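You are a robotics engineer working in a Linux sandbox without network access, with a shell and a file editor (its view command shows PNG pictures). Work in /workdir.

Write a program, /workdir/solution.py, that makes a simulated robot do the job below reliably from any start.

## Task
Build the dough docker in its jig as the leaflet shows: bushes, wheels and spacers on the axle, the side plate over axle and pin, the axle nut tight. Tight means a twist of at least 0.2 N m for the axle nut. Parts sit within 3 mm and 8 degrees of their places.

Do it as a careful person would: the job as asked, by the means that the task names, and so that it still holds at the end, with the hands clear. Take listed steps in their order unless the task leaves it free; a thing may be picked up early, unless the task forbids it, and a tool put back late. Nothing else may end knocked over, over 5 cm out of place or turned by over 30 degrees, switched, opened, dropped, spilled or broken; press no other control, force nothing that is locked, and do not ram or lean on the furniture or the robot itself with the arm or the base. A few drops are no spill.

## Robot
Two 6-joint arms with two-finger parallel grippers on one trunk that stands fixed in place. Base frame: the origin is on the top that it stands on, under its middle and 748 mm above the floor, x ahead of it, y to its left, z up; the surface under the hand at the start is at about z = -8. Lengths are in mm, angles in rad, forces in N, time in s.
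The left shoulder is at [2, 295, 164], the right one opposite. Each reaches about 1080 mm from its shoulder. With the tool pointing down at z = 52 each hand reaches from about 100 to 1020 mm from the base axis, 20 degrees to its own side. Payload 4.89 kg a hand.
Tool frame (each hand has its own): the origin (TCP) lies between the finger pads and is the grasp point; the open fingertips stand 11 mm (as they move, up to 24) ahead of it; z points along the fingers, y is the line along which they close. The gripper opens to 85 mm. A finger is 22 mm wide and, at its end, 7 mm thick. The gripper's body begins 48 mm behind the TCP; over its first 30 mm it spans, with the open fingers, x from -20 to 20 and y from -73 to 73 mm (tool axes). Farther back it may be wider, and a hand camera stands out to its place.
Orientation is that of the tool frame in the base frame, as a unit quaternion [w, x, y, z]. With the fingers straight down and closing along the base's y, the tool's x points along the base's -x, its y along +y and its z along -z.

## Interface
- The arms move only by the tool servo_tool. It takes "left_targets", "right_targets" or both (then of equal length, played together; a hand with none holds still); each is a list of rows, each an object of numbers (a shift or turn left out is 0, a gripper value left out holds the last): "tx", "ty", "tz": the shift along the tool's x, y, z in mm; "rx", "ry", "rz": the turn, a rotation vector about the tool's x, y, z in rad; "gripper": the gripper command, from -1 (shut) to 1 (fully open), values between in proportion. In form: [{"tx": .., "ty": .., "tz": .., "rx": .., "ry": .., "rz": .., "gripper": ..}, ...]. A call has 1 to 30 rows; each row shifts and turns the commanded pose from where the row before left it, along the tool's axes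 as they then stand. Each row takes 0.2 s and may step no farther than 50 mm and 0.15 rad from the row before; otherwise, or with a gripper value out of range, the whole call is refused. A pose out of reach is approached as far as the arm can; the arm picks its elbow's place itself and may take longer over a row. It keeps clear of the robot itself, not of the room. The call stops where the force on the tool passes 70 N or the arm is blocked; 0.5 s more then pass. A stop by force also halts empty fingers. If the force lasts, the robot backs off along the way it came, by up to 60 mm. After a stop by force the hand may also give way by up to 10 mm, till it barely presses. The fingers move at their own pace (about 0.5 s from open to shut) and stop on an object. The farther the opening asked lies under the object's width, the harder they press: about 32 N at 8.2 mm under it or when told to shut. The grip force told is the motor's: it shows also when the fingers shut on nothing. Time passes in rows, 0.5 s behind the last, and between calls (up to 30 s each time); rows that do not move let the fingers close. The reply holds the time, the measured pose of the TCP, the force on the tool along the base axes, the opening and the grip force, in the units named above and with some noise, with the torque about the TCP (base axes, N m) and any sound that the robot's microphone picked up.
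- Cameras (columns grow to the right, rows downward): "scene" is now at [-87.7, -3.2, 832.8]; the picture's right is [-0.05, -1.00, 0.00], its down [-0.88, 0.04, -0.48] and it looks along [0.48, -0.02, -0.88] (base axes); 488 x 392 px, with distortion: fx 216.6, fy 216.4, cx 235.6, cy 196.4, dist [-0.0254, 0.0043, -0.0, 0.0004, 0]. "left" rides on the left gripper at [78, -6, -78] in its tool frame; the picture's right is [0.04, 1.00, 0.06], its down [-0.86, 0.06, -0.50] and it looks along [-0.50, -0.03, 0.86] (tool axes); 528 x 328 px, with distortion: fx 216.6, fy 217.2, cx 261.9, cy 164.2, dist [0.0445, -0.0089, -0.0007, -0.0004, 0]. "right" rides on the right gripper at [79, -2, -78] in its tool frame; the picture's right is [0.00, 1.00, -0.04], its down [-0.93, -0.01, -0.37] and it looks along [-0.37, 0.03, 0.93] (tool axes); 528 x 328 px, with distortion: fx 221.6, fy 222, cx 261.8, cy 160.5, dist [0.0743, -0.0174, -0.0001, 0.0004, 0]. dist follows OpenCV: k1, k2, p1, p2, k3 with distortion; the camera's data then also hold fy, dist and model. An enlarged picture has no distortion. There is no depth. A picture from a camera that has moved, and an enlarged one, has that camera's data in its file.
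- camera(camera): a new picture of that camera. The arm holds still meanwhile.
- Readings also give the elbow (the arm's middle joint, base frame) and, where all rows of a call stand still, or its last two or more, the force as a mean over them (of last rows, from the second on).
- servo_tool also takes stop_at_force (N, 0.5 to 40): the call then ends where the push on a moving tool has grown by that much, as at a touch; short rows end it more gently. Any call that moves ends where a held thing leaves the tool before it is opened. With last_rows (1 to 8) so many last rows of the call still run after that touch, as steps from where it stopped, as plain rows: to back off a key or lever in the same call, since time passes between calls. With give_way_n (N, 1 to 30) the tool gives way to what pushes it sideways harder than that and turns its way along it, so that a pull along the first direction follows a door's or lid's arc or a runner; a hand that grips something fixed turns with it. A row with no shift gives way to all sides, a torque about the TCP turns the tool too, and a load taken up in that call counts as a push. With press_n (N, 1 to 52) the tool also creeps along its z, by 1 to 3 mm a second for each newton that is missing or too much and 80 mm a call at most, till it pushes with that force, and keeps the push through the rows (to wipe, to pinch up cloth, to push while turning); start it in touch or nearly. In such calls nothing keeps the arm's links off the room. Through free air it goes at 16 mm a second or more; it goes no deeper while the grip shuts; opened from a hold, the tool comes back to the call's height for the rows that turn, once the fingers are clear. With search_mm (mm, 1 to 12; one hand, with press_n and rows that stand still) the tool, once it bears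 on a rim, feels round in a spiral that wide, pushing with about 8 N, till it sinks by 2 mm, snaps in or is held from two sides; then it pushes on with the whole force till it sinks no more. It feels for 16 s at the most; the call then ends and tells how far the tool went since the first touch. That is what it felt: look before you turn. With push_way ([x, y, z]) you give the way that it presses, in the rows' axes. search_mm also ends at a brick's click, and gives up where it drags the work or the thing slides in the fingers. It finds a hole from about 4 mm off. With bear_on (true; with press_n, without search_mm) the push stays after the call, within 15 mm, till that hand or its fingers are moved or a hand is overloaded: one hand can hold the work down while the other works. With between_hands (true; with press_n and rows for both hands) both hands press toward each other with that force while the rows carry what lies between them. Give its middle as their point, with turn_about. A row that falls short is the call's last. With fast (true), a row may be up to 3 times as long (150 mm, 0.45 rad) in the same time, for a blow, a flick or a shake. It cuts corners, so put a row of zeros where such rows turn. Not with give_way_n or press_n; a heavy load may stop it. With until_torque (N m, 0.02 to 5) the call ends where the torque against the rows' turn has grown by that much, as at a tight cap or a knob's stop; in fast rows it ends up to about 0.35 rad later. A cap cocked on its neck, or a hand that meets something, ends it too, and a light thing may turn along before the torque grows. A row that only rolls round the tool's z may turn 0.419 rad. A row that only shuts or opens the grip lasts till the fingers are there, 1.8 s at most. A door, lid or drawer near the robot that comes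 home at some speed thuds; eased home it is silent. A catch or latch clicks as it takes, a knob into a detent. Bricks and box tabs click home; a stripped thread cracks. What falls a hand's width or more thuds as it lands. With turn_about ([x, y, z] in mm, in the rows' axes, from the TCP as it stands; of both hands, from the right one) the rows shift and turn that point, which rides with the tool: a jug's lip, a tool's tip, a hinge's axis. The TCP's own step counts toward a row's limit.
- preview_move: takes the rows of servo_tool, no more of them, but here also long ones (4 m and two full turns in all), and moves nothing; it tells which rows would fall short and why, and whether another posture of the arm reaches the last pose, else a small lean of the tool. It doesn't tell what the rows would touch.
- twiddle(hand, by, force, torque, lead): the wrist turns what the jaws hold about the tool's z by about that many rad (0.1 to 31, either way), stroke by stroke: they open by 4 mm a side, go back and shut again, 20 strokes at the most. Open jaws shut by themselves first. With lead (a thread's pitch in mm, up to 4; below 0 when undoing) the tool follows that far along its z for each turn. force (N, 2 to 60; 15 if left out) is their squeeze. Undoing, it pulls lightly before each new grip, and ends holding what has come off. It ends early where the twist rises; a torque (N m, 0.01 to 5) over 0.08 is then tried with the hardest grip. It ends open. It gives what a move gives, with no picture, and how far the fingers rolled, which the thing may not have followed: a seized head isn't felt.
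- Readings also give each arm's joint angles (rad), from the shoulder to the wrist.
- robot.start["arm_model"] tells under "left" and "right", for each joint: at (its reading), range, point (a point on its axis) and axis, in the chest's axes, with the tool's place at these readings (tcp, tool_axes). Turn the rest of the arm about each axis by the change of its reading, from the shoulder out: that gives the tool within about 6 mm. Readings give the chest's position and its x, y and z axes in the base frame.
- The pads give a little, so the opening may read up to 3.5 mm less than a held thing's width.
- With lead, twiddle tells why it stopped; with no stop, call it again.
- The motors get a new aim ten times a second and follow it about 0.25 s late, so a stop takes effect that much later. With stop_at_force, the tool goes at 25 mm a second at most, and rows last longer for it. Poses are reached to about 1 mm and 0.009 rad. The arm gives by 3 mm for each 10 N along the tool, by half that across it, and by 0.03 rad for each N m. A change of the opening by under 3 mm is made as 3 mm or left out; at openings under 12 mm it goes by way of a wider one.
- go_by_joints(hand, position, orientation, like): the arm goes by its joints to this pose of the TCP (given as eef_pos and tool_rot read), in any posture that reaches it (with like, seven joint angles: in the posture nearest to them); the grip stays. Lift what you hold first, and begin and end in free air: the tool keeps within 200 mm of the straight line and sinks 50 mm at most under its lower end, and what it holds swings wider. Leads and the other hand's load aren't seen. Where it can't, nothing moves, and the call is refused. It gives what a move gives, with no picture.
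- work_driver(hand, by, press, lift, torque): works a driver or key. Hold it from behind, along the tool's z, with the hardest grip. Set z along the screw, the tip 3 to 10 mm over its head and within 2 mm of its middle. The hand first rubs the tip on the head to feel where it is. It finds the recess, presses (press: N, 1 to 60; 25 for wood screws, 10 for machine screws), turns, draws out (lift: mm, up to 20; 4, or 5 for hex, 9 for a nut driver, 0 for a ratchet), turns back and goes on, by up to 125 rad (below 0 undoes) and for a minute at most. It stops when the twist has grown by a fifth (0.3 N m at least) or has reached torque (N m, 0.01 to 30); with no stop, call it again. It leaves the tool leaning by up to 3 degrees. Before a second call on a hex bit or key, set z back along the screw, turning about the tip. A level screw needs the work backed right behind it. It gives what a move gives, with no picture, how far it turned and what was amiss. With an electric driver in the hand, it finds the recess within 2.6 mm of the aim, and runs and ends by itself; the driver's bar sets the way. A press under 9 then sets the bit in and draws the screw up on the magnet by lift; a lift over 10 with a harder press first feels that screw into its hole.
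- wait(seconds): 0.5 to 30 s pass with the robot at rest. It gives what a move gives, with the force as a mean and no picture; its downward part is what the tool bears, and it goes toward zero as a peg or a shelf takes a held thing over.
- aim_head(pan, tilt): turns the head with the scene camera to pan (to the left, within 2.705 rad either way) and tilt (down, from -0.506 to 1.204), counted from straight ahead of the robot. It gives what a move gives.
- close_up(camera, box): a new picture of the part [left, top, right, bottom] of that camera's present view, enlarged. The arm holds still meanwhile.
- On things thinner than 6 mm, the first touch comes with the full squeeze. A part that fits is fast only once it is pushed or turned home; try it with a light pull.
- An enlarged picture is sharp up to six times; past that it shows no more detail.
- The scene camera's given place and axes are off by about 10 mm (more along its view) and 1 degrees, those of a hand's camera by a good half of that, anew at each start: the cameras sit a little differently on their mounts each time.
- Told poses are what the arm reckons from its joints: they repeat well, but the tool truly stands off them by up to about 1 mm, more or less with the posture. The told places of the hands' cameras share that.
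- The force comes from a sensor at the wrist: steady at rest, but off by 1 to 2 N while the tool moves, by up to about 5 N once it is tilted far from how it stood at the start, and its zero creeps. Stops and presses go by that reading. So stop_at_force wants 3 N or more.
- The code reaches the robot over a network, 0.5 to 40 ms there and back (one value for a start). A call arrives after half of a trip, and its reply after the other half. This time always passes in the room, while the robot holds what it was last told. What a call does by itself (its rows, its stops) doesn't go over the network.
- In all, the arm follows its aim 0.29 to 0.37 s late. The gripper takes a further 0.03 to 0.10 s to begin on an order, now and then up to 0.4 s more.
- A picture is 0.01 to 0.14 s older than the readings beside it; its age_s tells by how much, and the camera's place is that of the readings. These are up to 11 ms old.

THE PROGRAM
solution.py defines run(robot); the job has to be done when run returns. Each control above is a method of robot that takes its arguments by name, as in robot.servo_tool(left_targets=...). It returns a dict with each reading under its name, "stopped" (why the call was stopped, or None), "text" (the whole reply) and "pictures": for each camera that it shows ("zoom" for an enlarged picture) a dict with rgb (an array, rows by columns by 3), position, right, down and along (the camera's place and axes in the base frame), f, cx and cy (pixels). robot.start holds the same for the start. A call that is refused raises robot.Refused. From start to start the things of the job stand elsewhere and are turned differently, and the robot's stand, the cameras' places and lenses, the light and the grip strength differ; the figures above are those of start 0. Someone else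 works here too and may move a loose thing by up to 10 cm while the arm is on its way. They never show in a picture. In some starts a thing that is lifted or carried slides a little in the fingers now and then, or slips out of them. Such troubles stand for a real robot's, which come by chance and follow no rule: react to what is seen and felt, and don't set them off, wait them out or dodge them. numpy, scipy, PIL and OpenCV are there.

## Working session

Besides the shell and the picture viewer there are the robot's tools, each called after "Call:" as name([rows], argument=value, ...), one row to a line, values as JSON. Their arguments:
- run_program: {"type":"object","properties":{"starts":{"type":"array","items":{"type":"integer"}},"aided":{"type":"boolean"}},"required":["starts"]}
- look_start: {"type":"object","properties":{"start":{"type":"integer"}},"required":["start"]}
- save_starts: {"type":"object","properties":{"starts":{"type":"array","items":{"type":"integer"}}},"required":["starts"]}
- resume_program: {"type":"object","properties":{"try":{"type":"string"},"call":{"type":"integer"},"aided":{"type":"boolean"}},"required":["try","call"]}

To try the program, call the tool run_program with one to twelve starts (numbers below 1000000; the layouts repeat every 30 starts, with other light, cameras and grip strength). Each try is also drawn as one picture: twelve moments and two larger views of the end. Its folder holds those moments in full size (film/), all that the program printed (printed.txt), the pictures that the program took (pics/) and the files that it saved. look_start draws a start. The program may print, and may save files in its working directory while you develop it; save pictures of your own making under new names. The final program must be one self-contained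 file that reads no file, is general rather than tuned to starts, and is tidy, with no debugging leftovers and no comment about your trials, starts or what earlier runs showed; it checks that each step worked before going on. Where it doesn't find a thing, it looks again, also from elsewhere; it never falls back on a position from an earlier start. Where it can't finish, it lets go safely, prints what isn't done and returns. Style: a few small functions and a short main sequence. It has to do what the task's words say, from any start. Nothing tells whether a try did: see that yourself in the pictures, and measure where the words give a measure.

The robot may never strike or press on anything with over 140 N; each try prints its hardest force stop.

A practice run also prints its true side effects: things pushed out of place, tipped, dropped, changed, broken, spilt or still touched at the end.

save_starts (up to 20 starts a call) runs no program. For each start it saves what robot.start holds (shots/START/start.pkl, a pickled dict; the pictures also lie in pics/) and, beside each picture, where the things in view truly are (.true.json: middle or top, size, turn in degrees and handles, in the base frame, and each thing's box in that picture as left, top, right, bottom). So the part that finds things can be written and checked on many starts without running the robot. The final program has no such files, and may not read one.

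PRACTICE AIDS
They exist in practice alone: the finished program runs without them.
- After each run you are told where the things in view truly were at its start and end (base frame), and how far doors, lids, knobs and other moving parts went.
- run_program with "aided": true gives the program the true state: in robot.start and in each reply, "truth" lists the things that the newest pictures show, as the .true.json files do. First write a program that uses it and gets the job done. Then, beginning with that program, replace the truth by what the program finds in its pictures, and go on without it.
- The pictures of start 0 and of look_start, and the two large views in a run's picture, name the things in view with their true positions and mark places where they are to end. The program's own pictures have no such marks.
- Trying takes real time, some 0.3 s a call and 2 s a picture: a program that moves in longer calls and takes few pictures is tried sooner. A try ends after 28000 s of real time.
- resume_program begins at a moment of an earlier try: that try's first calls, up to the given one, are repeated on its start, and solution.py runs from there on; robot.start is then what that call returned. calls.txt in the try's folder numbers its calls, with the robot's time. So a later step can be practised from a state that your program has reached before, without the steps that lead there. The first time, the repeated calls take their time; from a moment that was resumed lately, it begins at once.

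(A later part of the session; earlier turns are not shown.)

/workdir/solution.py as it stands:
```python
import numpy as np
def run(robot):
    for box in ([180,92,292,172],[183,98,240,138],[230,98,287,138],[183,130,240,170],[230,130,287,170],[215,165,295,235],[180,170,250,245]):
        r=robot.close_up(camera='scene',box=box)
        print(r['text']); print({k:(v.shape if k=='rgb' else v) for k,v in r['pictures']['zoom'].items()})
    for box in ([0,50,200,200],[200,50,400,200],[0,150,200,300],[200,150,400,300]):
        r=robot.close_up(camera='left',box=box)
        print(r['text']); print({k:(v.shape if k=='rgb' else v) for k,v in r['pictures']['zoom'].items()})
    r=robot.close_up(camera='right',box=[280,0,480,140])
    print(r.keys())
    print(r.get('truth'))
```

```bash
cd /workdir; ls -R runs | head -80; python3 - <<'EOF'
from PIL import Image
import glob
fs=sorted(glob.glob('runs/002_start0/pics/*zoom*.png'))
print(fs)
ims=[Image.open(f) for f in fs]
W=528;H=392
m=Image.new('RGB',(W*3,H*3))
for i,im in enumerate(ims[:7]+ims[-1:]): m.paste(im,((i%3)*W,(i//3)*H))
m.save('/tmp/m.png')
m=Image.new('RGB',(W*2,328*2))
for i,im in enumerate(ims[7:11]): m.paste(im,((i%2)*W,(i//2)*328))
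m.rotate(180).save('/tmp/m2.png')
EOF
```

```text
runs:
002_start0

runs/002_start0:
calls.txt
film
film.png
pics
printed.txt
solution.py

runs/002_start0/film:
00_0s.png
01_0s.png
02_0s.png
03_0s.png
04_0s.png
05_0s.png
06_0s.png
07_0s.png
08_0s.png
09_0s.png
10_0s.png
11_0s.png

runs/002_start0/pics:
000_left.json
000_left.png
000_right.json
000_right.png
000_scene.json
000_scene.png
001_zoom.json
001_zoom.png
002_zoom.json
002_zoom.png
003_zoom.json
003_zoom.png
004_zoom.json
004_zoom.png
005_zoom.json
005_zoom.png
006_zoom.json
006_zoom.png
007_zoom.json
007_zoom.png
008_zoom.json
008_zoom.png
009_zoom.json
009_zoom.png
010_zoom.json
010_zoom.png
011_zoom.json
011_zoom.png
012_zoom.json
012_zoom.png
['runs/002_start0/pics/001_zoom.png', 'runs/002_start0/pics/002_zoom.png', 'runs/002_start0/pics/003_zoom.png', 'runs/002_start0/pics/004_zoom.png', 'runs/002_start0/pics/005_zoom.png', 'runs/002_start0/pics/006_zoom.png', 'runs/002_start0/pics/007_zoom.png', 'runs/002_start0/pics/008_zoom.png', 'runs/002_start0/pics/009_zoom.png', 'runs/002_start0/pics/010_zoom.png', 'runs/002_start0/pics/011_zoom.png', 'runs/002_start0/pics/012_zoom.png']
```

View /tmp/m.png

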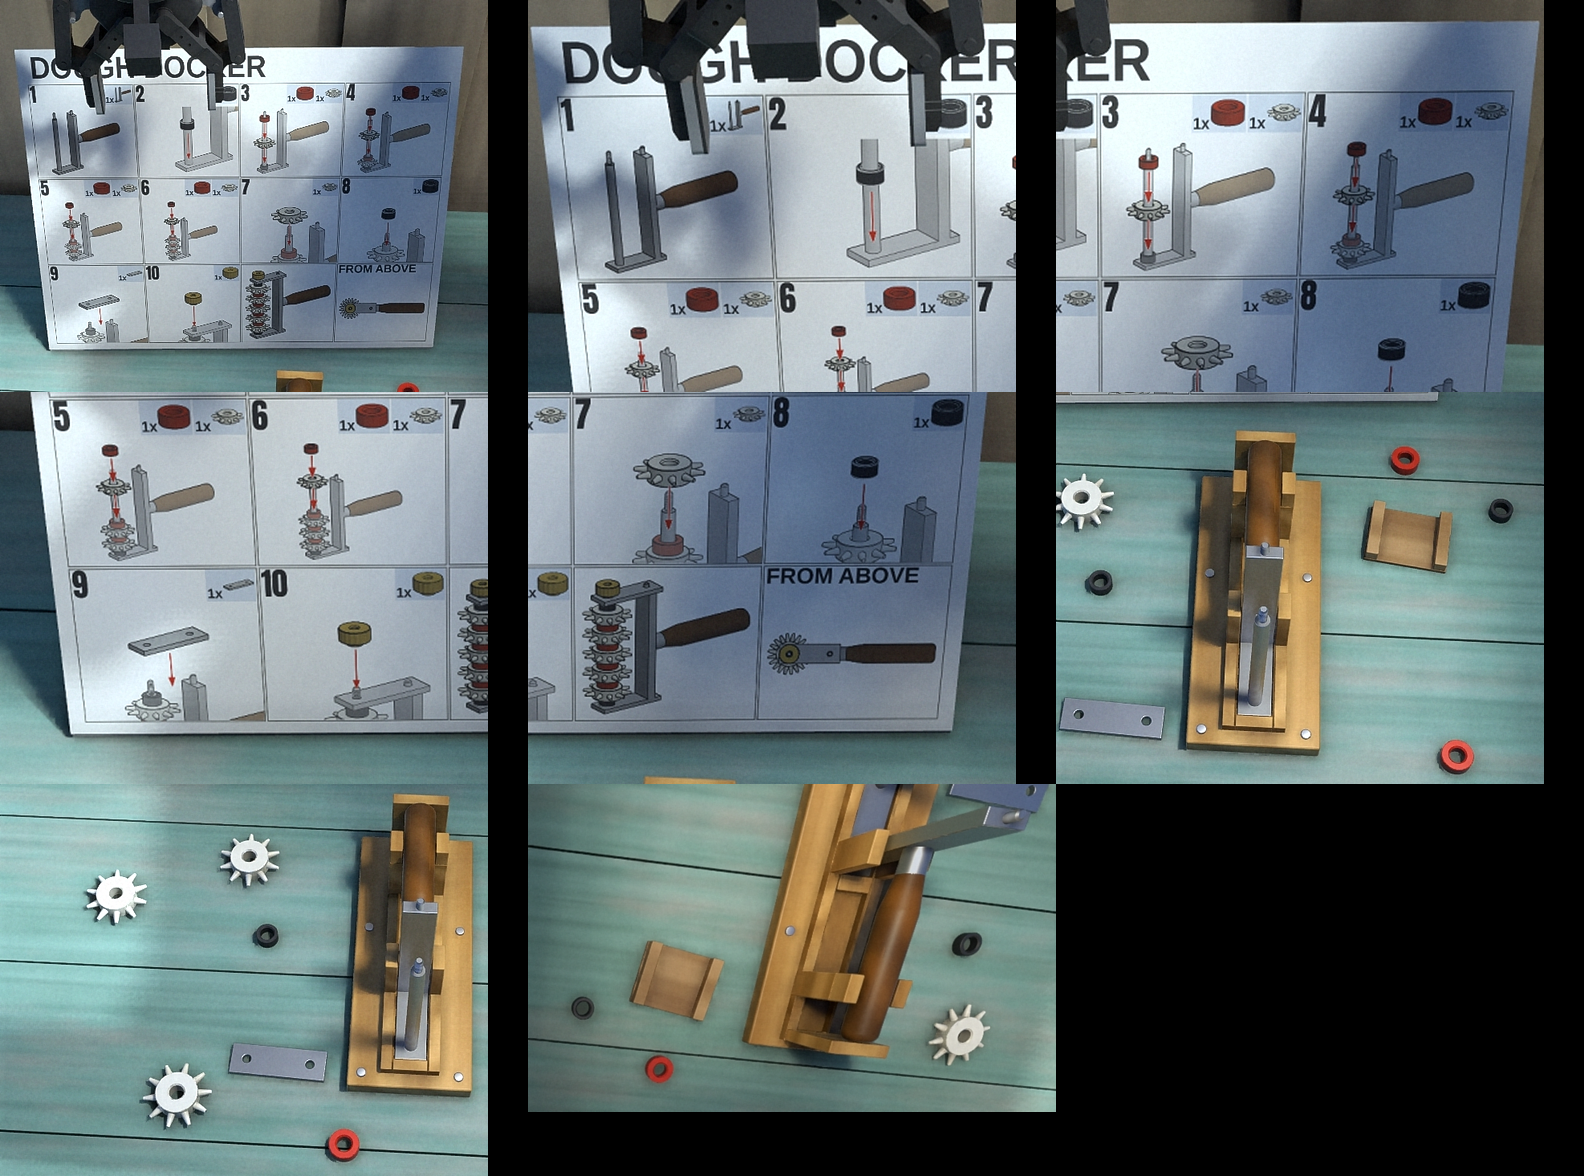

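View /tmp/m2.png

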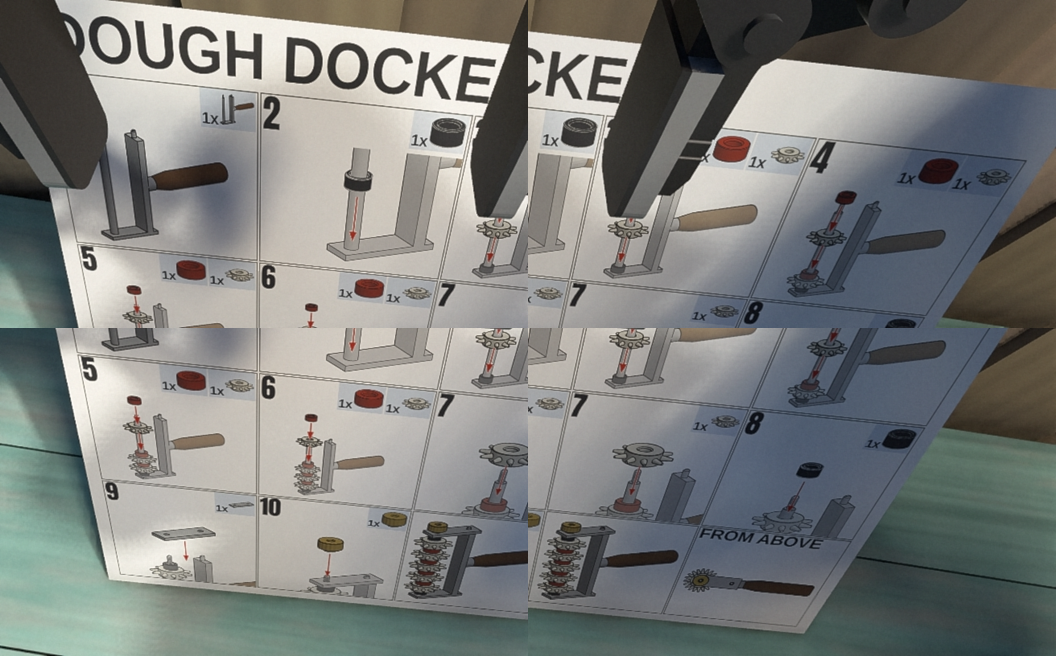

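View /workdir/runs/002_start0/film.png

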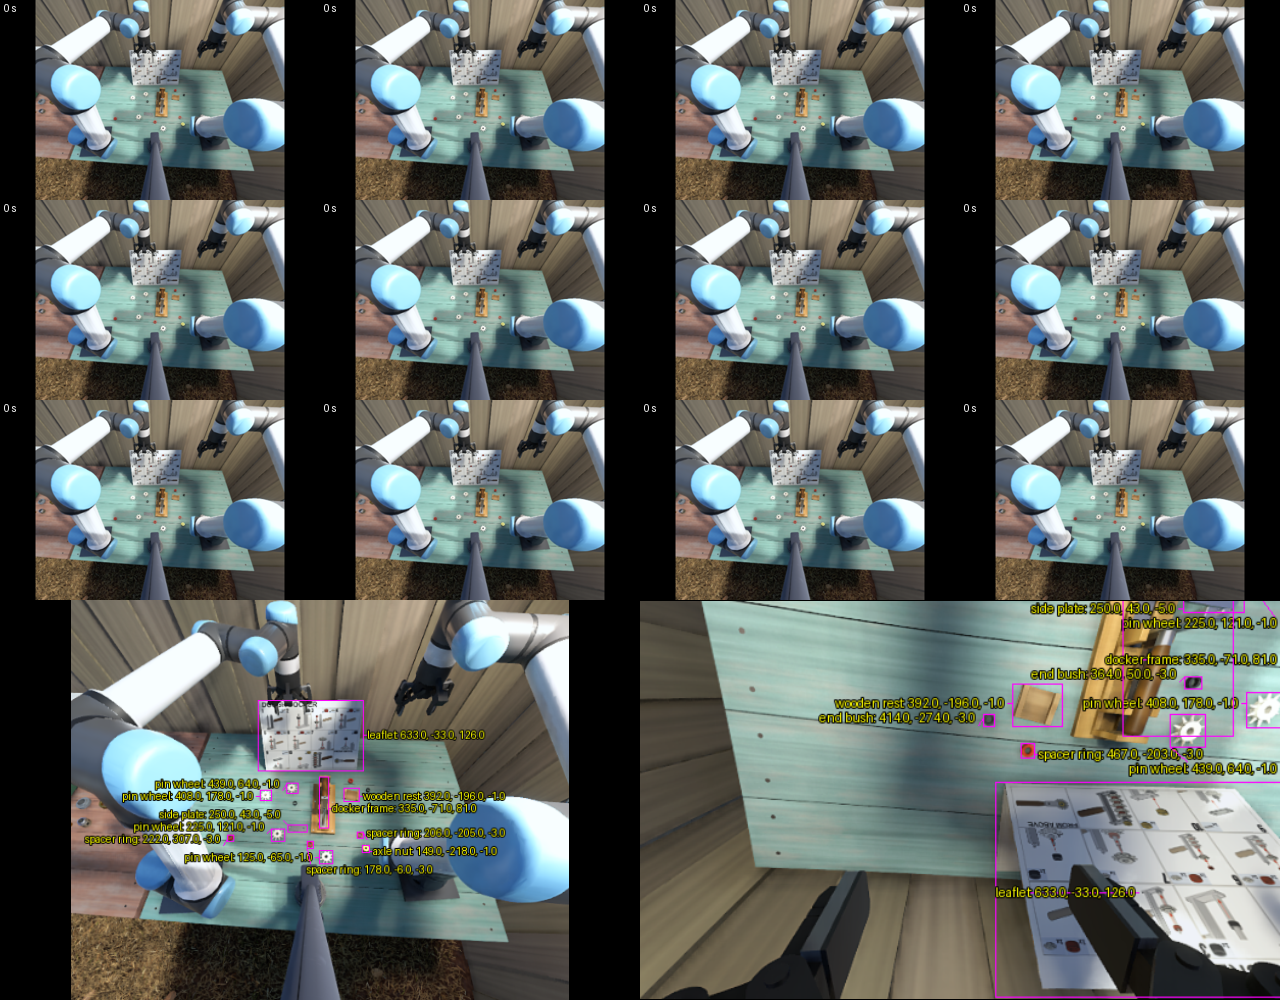

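```bash
cd /workdir; python3 - <<'EOF'
from PIL import Image
m=Image.new('RGB',(488*4,392*3))
for s in range(12):
    m.paste(Image.open(f'shots/{s}/pics/000_scene.png'),((s%4)*488,(s//4)*392))
m.save('/tmp/m.png')
import pickle
for s in range(12):
    d=pickle.load(open(f'shots/{s}/start.pkl','rb'))
    print(s,d['left_eef_pos'],d['left_tool_rot'],d['right_eef_pos'],d['right_tool_rot'],d['chest position'],d['head pan, tilt'],d['pictures']['scene']['position'],[ (c,p['rgb'].shape,p['f']) for c,p in d['pictures'].items()])
EOF
cat runs/002_start0/calls.txt; head -c 1500 runs/002_start0/printed.txt
```

```text
0 [559.7, 39.4, 310.8] [0.0, 0.001, 1.0, 0.0] [446.5, -339.3, 383.5] [0.0, 0.0, 1.0, 0.0] [0.1, 0.1, 164.1] [-0.045, 1.07] [-87.7  -3.2 832.8] [('scene', (392, 488, 3), 216.6), ('right', (328, 528, 3), 221.6), ('left', (328, 528, 3), 216.6)]
1 [388.3, -10.1, 373.7] [0.0, -0.001, 1.0, 0.0] [434.8, -455.4, 386.4] [0.0, -0.001, 1.0, -0.001] [0.0, -0.0, 164.0] [-0.094, 1.138] [-93.6  -6.4 828.1] [('scene', (392, 488, 3), 225.6), ('right', (328, 528, 3), 231.0), ('left', (328, 528, 3), 260.7)]
2 [516.6, 219.3, 389.7] [0.0, 0.0, 1.0, 0.0] [519.9, -209.9, 308.8] [0.0, 0.0, 1.0, 0.0] [-0.0, 0.0, 164.1] [0.04, 1.206] [-99.1   2.5 823.7] [('scene', (392, 488, 3), 235.3), ('right', (328, 528, 3), 220.7), ('left', (328, 528, 3), 234.4)]
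3 [462.5, 104.9, 384.6] [-0.001, 0.0, 1.0, 0.0] [491.0, -271.4, 356.4] [0.0, 0.0, 1.0, 0.0] [-0.1, -0.1, 164.0] [-0.131, 1.077] [-88.8  -9.5 832.3] [('scene', (392, 488, 3), 244.6), ('right', (328, 528, 3), 204.8), ('left', (328, 528, 3), 221.7)]
4 [558.9, 47.1, 384.0] [0.0, 0.0, 1.0, 0.0] [511.0, -370.7, 390.9] [0.0, -0.001, 1.0, 0.0] [0.1, 0.0, 164.0] [0.012, 1.127] [-9.240e+01  8.000e-01  8.287e+02] [('scene', (392, 488, 3), 201.2), ('right', (328, 528, 3), 200.2), ('left', (328, 528, 3), 237.8)]
5 [557.0, 68.5, 319.7] [-0.001, -0.001, 1.0, -0.003] [435.5, -442.9, 354.3] [0.001, -0.001, 1.0, -0.001] [0.1, -0.2, 164.0] [0.021, 1.23] [-101.3    1.2  822.3] [('scene', (392, 488, 3), 246.9), ('right', (328, 528, 3), 239.5), ('left', (328, 528, 3), 208.6)]
6 [520.6, 210.1, 328.1] [0.0, 0.0, 1.0, -0.001] [576.7, -247.7, 333.0] [-0.001, 0.0, 1.0, 0.0] [0.1, 0.1, 164.1] [0.337, 1.155] [-98.5  21.6 826.9] [('scene', (392, 488, 3), 246.9), ('right', (328, 528, 3), 231.0), ('left', (328, 528, 3), 202.2)]
7 [557.4, 66.1, 352.5] [0.001, 0.0, 1.0, 0.0] [520.0, -532.5, 322.6] [0.0, 0.0, 1.0, 0.001] [-0.0, -0.1, 163.9] [-0.051, 1.112] [-91.2  -3.4 829.9] [('scene', (392, 488, 3), 245.5), ('right', (328, 528, 3), 209.4), ('left', (328, 528, 3), 254.8)]
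8 [524.5, 199.1, 311.0] [0.0, 0.0, 1.0, 0.0] [530.8, -182.8, 342.6] [0.0, -0.001, 1.0, -0.001] [0.0, 0.0, 163.9] [-0.11, 1.089] [-89.6  -7.7 831.5] [('scene', (392, 488, 3), 260.5), ('right', (328, 528, 3), 203.4), ('left', (328, 528, 3), 224.2)]
9 [467.9, 78.4, 392.4] [0.0, 0.0, 1.0, 0.0] [461.7, -319.1, 410.4] [0.0, 0.0, 1.0, 0.0] [-0.0, 0.1, 164.1] [-0.122, 1.063] [-87.6  -8.9 833.3] [('scene', (392, 488, 3), 203.0), ('right', (328, 528, 3), 211.5), ('left', (328, 528, 3), 198.0)]
10 [536.0, 167.0, 325.6] [0.0, 0.0, 1.0, 0.0] [513.2, -225.9, 318.0] [0.001, -0.001, 1.0, 0.001] [-0.1, -0.1, 164.2] [-0.005, 1.126] [-9.220e+01 -4.000e-01  8.289e+02] [('scene', (392, 488, 3), 208.3), ('right', (328, 528, 3), 243.5), ('left', (328, 528, 3), 209.3)]
11 [489.9, 273.5, 323.8] [0.001, 0.001, 1.0, 0.0] [582.7, -235.1, 344.7] [0.001, 0.002, 1.0, 0.0] [0.1, 0.0, 164.1] [-0.131, 1.15] [-94.7  -8.5 827.4] [('scene', (392, 488, 3), 197.6), ('right', (328, 528, 3), 214.0), ('left', (328, 528, 3), 215.7)]
1 0.0 s close_up
2 0.1 s close_up
3 0.1 s close_up
4 0.1 s close_up
5 0.1 s close_up
6 0.2 s close_up
7 0.2 s close_up
8 0.2 s close_up
9 0.2 s close_up
10 0.3 s close_up
11 0.3 s close_up
12 0.3 s close_up
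4.33 times; it has an f, cx and cy of its own
{'position': array([-87.7,  -3.2, 832.8]), 'right': array([-0.0451, -0.999 ,  0.    ]), 'down': array([-0.876 ,  0.0395, -0.4807]), 'along': array([ 0.4802, -0.0216, -0.8769]), 'f': 937.0, 'cx': 242.2, 'cy': 476.3, 'age_s': 0.037, 'rgb': (392, 488, 3)}
8.50 times; it has an f, cx and cy of its own
{'position': array([-87.7,  -3.2, 832.8]), 'right': array([-0.045, -0.999,  0.   ]), 'down': array([-0.876 ,  0.0394, -0.4807]), 'along': array([ 0.4802, -0.0216, -0.8769]), 'f': 1841.6, 'cx': 450.5, 'cy': 865.9, 'age_s': 0.034, 'rgb': (392, 488, 3)}
8.50 times; it has an f, cx and cy of its own
{'position': array([-87.6,  -3.2, 832.8]), 'right': array([-0.0449, -0.999 ,  0.    ]), 'down': array([-0.876 ,  0.0394, -0.4807]), 'along': array([ 0.4802, -0.0216, -0.8769]), 'f': 1841.6, 'cx': 48.3, 'cy': 865.9, 'age_s': 0.031, 'rgb': (392, 488, 3)}
8.53 times; it has an f, cx and cy of its own
{'position': array([-87.7,  -3.2, 832.8]), 'right': array([-0.0449, -0.999 ,  0.    ]), 'down': array([-0.876 ,  0.0393, -0.4807]), 'along': array([ 0.4802, -0.0216, -0.8769]), 'f': 1847.1, 'cx': 450.4, 'cy': 593.0, 'age_s': 0.028, 'rgb': (392, 488, 3)}
8.54 times; it has an f, cx and cy of its own
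{'position': array([-87.7,  -3.2, 832.8]), 'right': array([-0.0449, -0.999 ,  0.    ]), 'down': array([-0.876 ,  0.0393, -0.4807]), 'along': array([ 0.4802, -0.0216, -0.8769]), 'f': 1849.9, 'cx': 47.7, 'cy': 593.6, 'age_s': 0.024, 'rgb': (392, 488, 3)}
5.58 t
```

View /tmp/m.png

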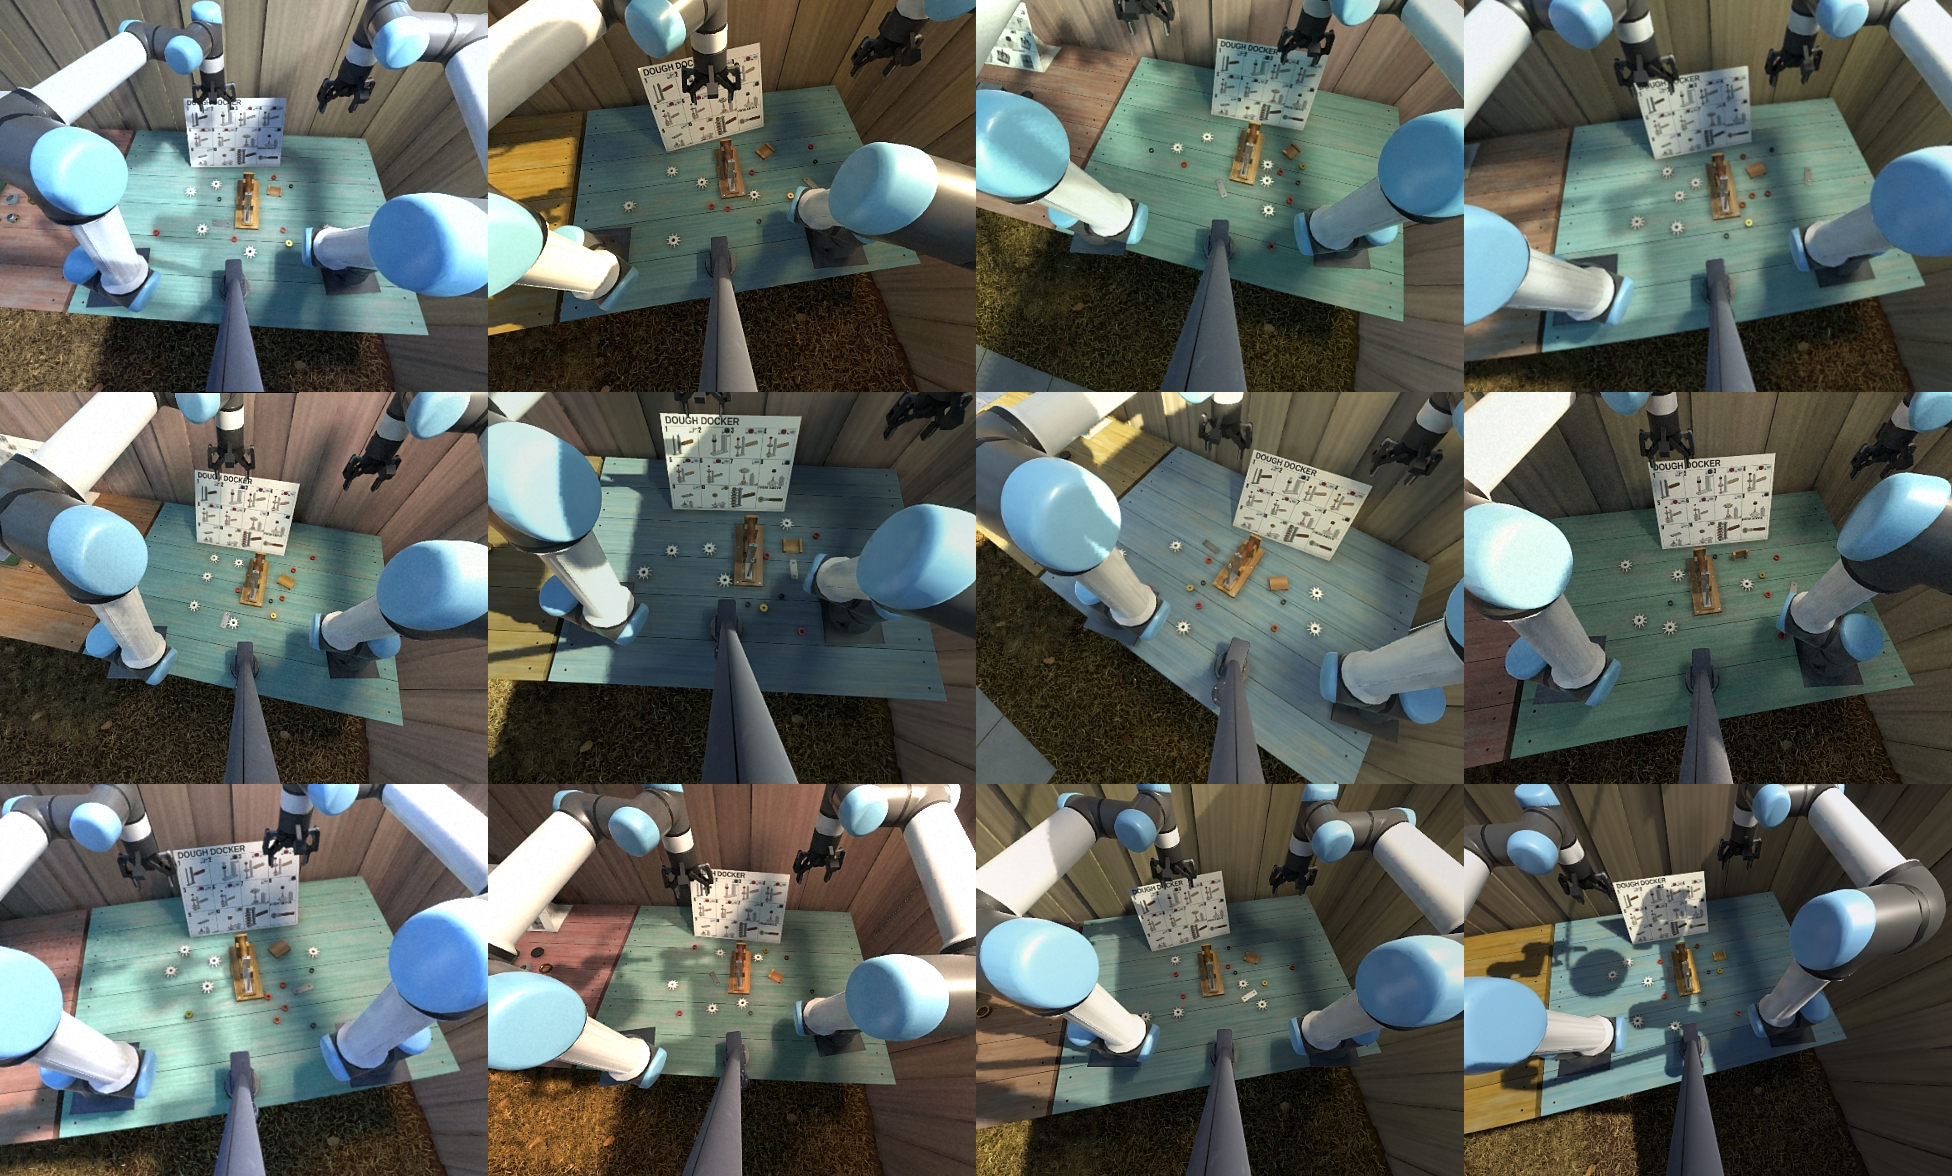

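```bash
mkdir -p /workdir/dev; cd /workdir; cat > dev/base.py <<'EOF'
import numpy as np, cv2, time, pickle
from scipy.spatial.transform import Rotation as Rot
np.set_printoptions(precision=3, suppress=True, linewidth=160)
DOWN = np.diag([-1.0, 1.0, -1.0])
def down(yaw=0.0, tilt=0.0):
    return Rot.from_euler('z', yaw).as_matrix() @ DOWN @ Rot.from_euler('y', tilt).as_matrix()
class Rig:
    def __init__(s, robot):
        s.robot = robot; s.last = robot.start; s.cams = dict(robot.start.get('pictures') or {})
    def pose(s, h):
        q = s.last[h+'_tool_rot']
        return np.array(s.last[h+'_eef_pos']), Rot.from_quat([*q[1:], q[0]]).as_matrix()
    def rows(s, h, rows, **o):
        s.last = s.robot.servo_tool(**{h+'_targets': rows}, **o); return s.last
    def move(s, h, p=None, R=None, step=40, grip=None, hold=0, **o):
        p0, R0 = s.pose(h)
        p = p0 if p is None else np.array(p, float); R = R0 if R is None else R
        rv = Rot.from_matrix(R0.T @ R).as_rotvec()
        n = int(max(1, np.ceil(np.linalg.norm(p-p0)/step), np.ceil(np.linalg.norm(rv)/0.14)))
        rows = []
        for k in range(n):
            Rk = R0 @ Rot.from_rotvec(rv*k/n).as_matrix()
            rows.append(dict(zip(('tx','ty','tz','rx','ry','rz'), map(float, [*(Rk.T@(p-p0)/n), *(rv/n)]))))
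        if grip is not None: rows[0]['gripper'] = grip/42.5-1
        rows += [{'tx':0.0}]*hold
        for i in range(0, len(rows), 30):
            r = s.rows(h, rows[i:i+30], **o)
            if r['stopped']: break
        return r
    def grip(s, h, w):
        return s.rows(h, [{'gripper': w/42.5-1}])
    def show(s, h, tag=''):
        r = s.last
        print(tag, 't', r['t'], r[h+'_eef_pos'], r[h+'_tool_rot'], 'F', r[h+'_ft_force'], 'T', r[h+'_wrist_torque'], 'gap', r[h+'_finger_gap'], r[h+'_grasp_force'], 'stop', r['stopped'], [l for l in r['text'].split('\n') if not l.startswith(('left_','right_','t:','chest','head'))])
    def mount(s, h):
        if not hasattr(s,'m'): s.m={}
        if h not in s.m:
            c = s.robot.camera(camera=h)['pictures'][h]; p,R = s.pose(h)
            s.m[h] = (R.T@(c['position']-p), np.array([c['right'],c['down'],c['along']])@R, c)
        return s.m[h]
    def zoom(s, h, X, k):
        t,A,c = s.mount(h); p,R = s.pose(h)
        v = A@(R.T@(np.array(X,float)-p)-t)
        uv = cv2.projectPoints(v[None], np.zeros(3), np.zeros(3), np.array([[c['f'],0,c['cx']],[0,c['fy'],c['cy']],[0,0,1]]), np.array(c['dist'],float))[0].ravel()
        H,W = c['rgb'].shape[:2]; w,hh = W/k/2,H/k/2
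        u = np.clip(uv[0],w,W-w); v = np.clip(uv[1],hh,H-hh)
        r = s.robot.close_up(camera=h, box=[float(u-w),float(v-hh),float(u+w),float(v+hh)])
        return r['pictures']['zoom']
EOF
cat > dev/e1.py <<'EOF'
def run(robot):
    g = Rig(robot)
    t0=time.time()
    r=g.move('left',[400,300,300]); print(r['text'], r.keys(), list(r['pictures']), time.time()-t0)
    h='right'
    ax=np.array([251.5,-62,154])
    g.move(h,[251.5,-62,260],down(-0.1)); g.show(h,'a')
    g.rows(h,[{'tx':0}]); g.show(h,'still')
    g.move(h,[251.5,-62,190],down(-0.1)); g.show(h,'b')
    g.rows(h,[{'tx':0}]); g.show(h,'still')
    g.rows(h,[{'tx':0}]); g.show(h,'still')
    for d in (0.2,0.2,0.5,-0.5,-0.2,-0.2):
        g.rows(h,[{'tx':d}]); g.show(h,'small %s'%d)
    print(time.time()-t0)
    g.zoom(h,ax,2); g.zoom(h,ax,6); g.zoom(h,ax+[50,-5,0],6)
    print(time.time()-t0)
    g.move(h,[251.5,-2,190],down(1.47)); g.show(h,'c')
    g.zoom(h,ax+[25,0,-50],1.5);g.zoom(h,ax+[0,0,-10],4)
    g.move(h,[251.5,-130,190],down(1.47)); g.move(h,[251.5,-130,130],down(1.47)); g.show(h,'c')
    robot.camera(camera=h)
    g.move(h,[251.5,-130,220],down(1.47))
    for X in ([149,-218,0],[206,-205,0],[414,-274,0]):
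        g.move(h,[X[0],X[1],200],down(0)); g.move(h,[X[0],X[1],40]); g.show(h,'part')
        g.zoom(h,X,5)
        g.move(h,[X[0],X[1],200])
    h='left'
    for X in ([225,121,0],[250,43,0]):
        g.move(h,[X[0],X[1],200],down(0)); g.move(h,[X[0],X[1],60]); g.show(h,'part')
        g.zoom(h,X,3.5)
        g.move(h,[X[0],X[1],200])
    # look at the right gripper from the side
    g.move('right',[300,-200,250],down(0)); g.move('left',[300,100,300],down(0))
    g.move('left',[300,100,300],down(-1.57)); g.move('left',[300,30,260],down(-1.57,-1.57)); g.show('left')
    robot.camera(camera='left'); g.zoom('left',[280,-200,330],1.6)
    g.grip('right',20); g.show('right'); g.zoom('left',[280,-200,330],1.6)
    g.move('right',[300,-200,250],down(1.57)); g.zoom('left',[300,-200,330],1.6)
    g.zoom('left',[300,-200,270],4)
    g.zoom('left',ax,5)
    print(time.time()-t0)
EOF
cat > dev/mont.py <<'EOF'
import sys,glob
from PIL import Image,ImageDraw
def mont(fs,out='/tmp/m.png',cols=3,scale=1.0):
    ims=[Image.open(f).convert('RGB') for f in fs]
    W=max(i.width for i in ims);H=max(i.height for i in ims)
    m=Image.new('RGB',(W*cols,H*((len(ims)+cols-1)//cols)))
    d=ImageDraw.Draw(m)
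    for i,im in enumerate(ims):
        m.paste(im,((i%cols)*W,(i//cols)*H)); d.text(((i%cols)*W+3,(i//cols)*H+3),fs[i].split('/')[-1],fill=(255,255,0))
    if scale!=1: m=m.resize((int(m.width*scale),int(m.height*scale)),Image.LANCZOS)
    m.save(out)
if __name__=='__main__':
    run=sys.argv[1]
    if run=='last': run=sorted(glob.glob('/workdir/runs/*'))[-1]
    else: run=sorted(glob.glob('/workdir/runs/'+run+'*'))[-1]
    fs=[f for f in sorted(glob.glob(run+'/pics/*.png')) if not f.split('/')[-1].startswith('000')]
    a,b=(int(sys.argv[2]),int(sys.argv[3])) if len(sys.argv)>3 else (0,99)
    mont(fs[a:b],cols=int(sys.argv[4]) if len(sys.argv)>4 else 3,scale=float(sys.argv[5]) if len(sys.argv)>5 else 1)
EOF
cat dev/base.py dev/e1.py > solution.py
```

```text
(no output)
```

Call:
run_program(starts=[0])

```text
start 0: the program ran to its end; ended at 58 s after 56 calls; force stops 0; side effects: none; picture: runs/003_start0/film.png
truly, at the start (base frame, mm): end bush middle [414.0, -274.0, -3.0], turned -53.0 degrees; pin wheel middle [125.0, -65.0, -1.0], turned -32.0 degrees; spacer ring middle [178.0, -6.0, -3.0], turned -53.0 degrees; pin wheel middle [408.0, 178.0, -1.0], turned 2.0 degrees; spacer ring middle [222.0, 307.0, -3.0], turned 155.0 degrees; spacer ring middle [206.0, -205.0, -3.0], turned -18.0 degrees; pin wheel middle [225.0, 121.0, -1.0], turned 129.0 degrees; spacer ring middle [467.0, -203.0, -3.0], turned -11.0 degrees; pin wheel middle [439.0, 64.0, -1.0], turned 104.0 degrees; end bush middle [364.0, 50.0, -3.0], turned 175.0 degrees; side plate middle [250.0, 43.0, -5.0], turned -99.0 degrees; axle nut middle [149.0, -218.0, -1.0], turned -153.0 degrees; leaflet middle [633.0, -33.0, 126.0], turned -93.0 degrees; docker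 frame middle [335.0, -71.0, 81.0], turned -96.0 degrees; wooden rest middle [392.0, -196.0, -1.0], turned -104.0 degrees
truly, at the end (base frame, mm): end bush middle [414.0, -274.0, -3.0], turned -53.0 degrees; pin wheel middle [125.0, -65.0, -1.0], turned -32.0 degrees; spacer ring middle [178.0, -6.0, -3.0], turned -53.0 degrees; spacer ring middle [222.0, 307.0, -3.0], turned 155.0 degrees; pin wheel middle [199.0, -383.0, -1.0], turned 160.0 degrees; spacer ring middle [206.0, -205.0, -3.0], turned -18.0 degrees; pin wheel middle [225.0, 121.0, -1.0], turned 129.0 degrees; spacer ring middle [467.0, -203.0, -3.0], turned -11.0 degrees; pin wheel middle [439.0, 64.0, -1.0], turned 104.0 degrees; side plate middle [250.0, 43.0, -5.0], turned -99.0 degrees; axle nut middle [149.0, -218.0, -1.0], turned -153.0 degrees; docker frame middle [335.0, -71.0, 81.0], turned -96.0 degrees; wooden rest middle [392.0, -196.0, -1.0], turned -104.0 degrees; leaflet middle [633.0, -33.0, 126.0], turned -93.0 degrees
's z of: [2.094, -3.84]"]
small -0.2 t 12.8 [252.0, -62.3, 190.3] [0.003, 0.05, 0.999, -0.001] F [-0.1, 0.5, 0.5] T [-0.06, -0.03, 0.0] gap 85.0 0.0 stop None ["right joints allow a turn about the tool's z of: [2.094, -3.84]"]
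small -0.2 t 13.6 [252.0, -62.3, 190.3] [0.003, 0.05, 0.999, -0.001] F [-0.1, 0.3, 0.2] T [-0.05, -0.02, 0.0] gap 85.0 0.0 stop None ["right joints allow a turn about the tool's z of: [2.094, -3.84]"]
7.439229726791382
8.71851396560669
c t 16.8 [251.2, -1.6, 190.3] [-0.002, -0.673, 0.74, 0.001] F [0.2, 0.3, -0.3] T [-0.04, 0.0, 0.0] gap 85.0 0.1 stop None ["right joints allow a turn about the tool's z of: [3.665, -2.443]"]
c t 19.4 [251.6, -130.7, 130.0] [-0.001, -0.672, 0.741, 0.001] F [0.2, -0.1, 0.6] T [0.0, 0.01, 0.01] gap 85.0 0.1 stop None ["right joints allow a turn about the tool's z of: [3.84, -2.094]"]
part t 24.9 [148.4, -218.7, 59.4] [0.0, 0.002, 1.0, 0.001] F [0.4, 0.5, 0.4] T [-0.08, 0.05, 0.0] gap 85.0 0.0 stop None ["right hand out of reach, approached as far as the arm can: row 4 (row 4: the arm would meet the robot's body; short by 19.0 mm and 0.0 rad)", "right joints allow a turn about the tool's z of: [2.443, 0.0]"]
part t 28.9 [205.9, -205.1, 41.0] [-0.003, 0.002, 1.0, -0.001] F [0.4, 0.5, 0.8] T [-0.05, 0.05, 0.03] gap 85.0 0.0 stop None ["right joints allow a turn about the tool's z of: [2.618, -3.491]"]
part t 33.7 [413.3, -273.6, 39.8] [-0.002, -0.003, 1.0, -0.004] F [-0.1, 0.9, 1.0] T [-0.12, -0.04, 0.02] gap 85.0 0.1 stop None ["right joints allow a turn about the tool's z of: [2.967, -2.967]"]
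part t 38.9 [224.6, 121.8, 60.8] [0.0, 0.001, 1.0, 0.001] F [0.5, -0.4, 1.1] T [0.07, 0.07, 0.03] gap 85.0 0.1 stop None ["left joints allow a turn about the tool's z of: [3.665, -2.269]"]
part t 43.1 [250.0, 43.3, 59.7] [0.0, 0.001, 1.0, 0.001] F [0.6, -0.5, 0.5] T [0.08, 0.07, 0.03] gap 85.0 0.0 stop None ["left joints allow a turn about the tool's z of: [3.84, -2.269]"]
 t 53.6 [299.5, 34.3, 263.2] [0.474, 0.523, 0.524, -0.476] F [-0.7, -1.7, -1.7] T [-0.19, 0.09, 0.15] gap 85.0 0.0 stop None ["left hand out of reach, approached as far as the arm can: row 12 (row 12: the arm can't take that pose from this posture; short by 5.0 mm and 0.105 rad)", "left joints allow a turn about the tool's z of: [1.92, -4.189]"]
 t 54.9 [300.1, -199.7, 250.1] [0.001, 0.002, 1.0, 0.001] F [0.1, 0.8, 0.0] T [-0.12, 0.0, 0.0] gap 19.9 0.0 stop None ["right joints allow a turn about the tool's z of: [2.618, -3.316]"]
32.49202632904053
```

```bash
cd /workdir; head -c 3800 runs/003_start0/printed.txt; python3 dev/mont.py last 0 12; cp /tmp/m.png /tmp/m1.png;  python3 dev/mont.py last 12 24
```

```text
t: 2.3
left_eef_pos: [399.1, 299.9, 299.0]
left_tool_rot: [0.001, 0.001, 1.0, -0.002]
left_ft_force: [0.3, -0.1, 0.2]
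left_wrist_torque: [0.03, 0.05, 0.01]
left_finger_gap: 85.0
left_grasp_force: 0.0
left_joint angles: [-0.044, -0.382, 0.0, 1.997, 1.618, 1.567, -0.045]
left_elbow: [-98.0, 406.1, 558.1]
right_eef_pos: [446.5, -339.3, 383.5]
right_tool_rot: [0.0, 0.0, 1.0, 0.0]
right_ft_force: [0.0, 0.2, -0.1]
right_wrist_torque: [-0.02, 0.0, 0.01]
right_finger_gap: 85.0
right_grasp_force: 0.2
right_joint angles: [-0.14, -0.279, 0.0, 1.714, 1.435, 1.571, -0.14]
right_elbow: [-55.1, -396.9, 573.0]
left joints allow a turn about the tool's z of: [2.967, -2.967]
chest position: [0.1, 0.1, 164.1]
chest axes: [[1.0, 0.0001, 0.0], [-0.0001, 1.0, 0.0], [0.0, 0.0, 1.0]]
head pan, tilt: [-0.045, 1.07] dict_keys(['stopped', 'text', 't', 'left_eef_pos', 'left_tool_rot', 'left_ft_force', 'left_wrist_torque', 'left_finger_gap', 'left_grasp_force', 'left_joint angles', 'left_elbow', 'right_eef_pos', 'right_tool_rot', 'right_ft_force', 'right_wrist_torque', 'right_finger_gap', 'right_grasp_force', 'right_joint angles', 'right_elbow', "left joints allow a turn about the tool's z of", 'chest position', 'chest axes', 'head pan, tilt', 'pictures']) [] 0.8904204368591309
a t 4.9 [251.2, -62.0, 260.1] [0.003, 0.051, 0.999, 0.0] F [0.4, 0.9, 0.3] T [-0.13, 0.05, 0.0] gap 85.0 0.1 stop None ["right joints allow a turn about the tool's z of: [2.094, -3.84]"]
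still t 5.8 [251.2, -62.1, 260.0] [-0.001, 0.05, 0.999, 0.001] F [0.1, 0.9, 0.3] T [-0.15, -0.02, 0.01] gap 85.0 0.1 stop None ["right joints allow a turn about the tool's z of: [2.094, -3.84]"]
b t 6.8 [251.9, -62.4, 190.5] [0.003, 0.05, 0.999, -0.001] F [0.0, 0.7, 0.1] T [-0.11, -0.01, 0.01] gap 85.0 0.1 stop None ["right joints allow a turn about the tool's z of: [2.094, -3.84]"]
still t 7.7 [252.1, -62.4, 190.4] [0.003, 0.05, 0.999, -0.001] F [0.1, 0.8, 0.5] T [-0.12, 0.01, 0.01] gap 85.0 0.1 stop None ["right joints allow a turn about the tool's z of: [2.094, -3.84]"]
still t 8.5 [252.1, -62.4, 190.5] [0.003, 0.05, 0.999, -0.001] F [-0.1, 0.6, 0.1] T [-0.1, -0.01, 0.0] gap 85.0 0.0 stop None ["right joints allow a turn about the tool's z of: [2.094, -3.84]"]
small 0.2 t 9.4 [252.1, -62.4, 190.5] [0.003, 0.05, 0.999, -0.001] F [-0.2, 0.9, 0.3] T [-0.14, -0.05, 0.01] gap 85.0 0.2 stop None ["right joints allow a turn about the tool's z of: [2.094, -3.84]"]
small 0.2 t 10.2 [252.1, -62.4, 190.5] [0.003, 0.05, 0.999, -0.001] F [-0.1, 0.7, 0.3] T [-0.11, -0.03, 0.01] gap 85.0 0.0 stop None ["right joints allow a turn about the tool's z of: [2.094, -3.84]"]
small 0.5 t 11.1 [250.9, -62.1, 190.3] [0.003, 0.05, 0.999, -0.001] F [-0.2, 0.8, 0.2] T [-0.1, -0.04, 0.01] gap 85.0 0.1 stop None ["right joints allow a turn about the tool's z of: [2.094, -3.84]"]
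small -0.5 t 11.9 [252.0, -62.3, 190.4] [0.003, 0.05, 0.999, 0.0] F [-0.2, 0.2, 0.3] T [-0.03, -0.05, 0.0] gap 85.0 0.0 stop None ["right joints allow a turn about the tool's z of: [2.094, -3.84]"]
small -0.2 t 12.8 [252.0, -62.3, 190.3] [0.003, 0.05, 0.999, -0.001] F [-0.1, 0.5, 0.5] T [-0.06, -0.03, 0.0] gap 85.0 0.0 stop None ["right joints allow a turn about the tool's z of: [2.094, -3.84]"]
small -0.2 t 13.6 [252.0, -62.3, 190.3] [0.003, 0.05, 0.999, -0.001] F [-0.1, 0.3, 0.2] T [-0.05, -0.02, 0.0] gap 85.0 0.0 stop None ["right joints allow a turn about the tool's z of: [2.094, -3.84]"]
7.439229726791382
8.71851396560669
c t 16.8 [251.2, -1.6, 190.3] [-0.002, -0.673, 0.74, 0.001] F [0.2, 0.3, -0.3] T [-0.04, 0.0, 0.0] gap 85.0 0.1 stop None ["right joints allow a turn about the tool's z of: [3.665, -2.443]"]
c t 19.4 [251.6, -130.7, 130.0] [-0.001, -0.672, 0.741, 0.001] F [0.2, -0.1, 0.6] T [0.0, 0.01, 0.01] gap 85.0 0.1 stop None ["right joints al
```

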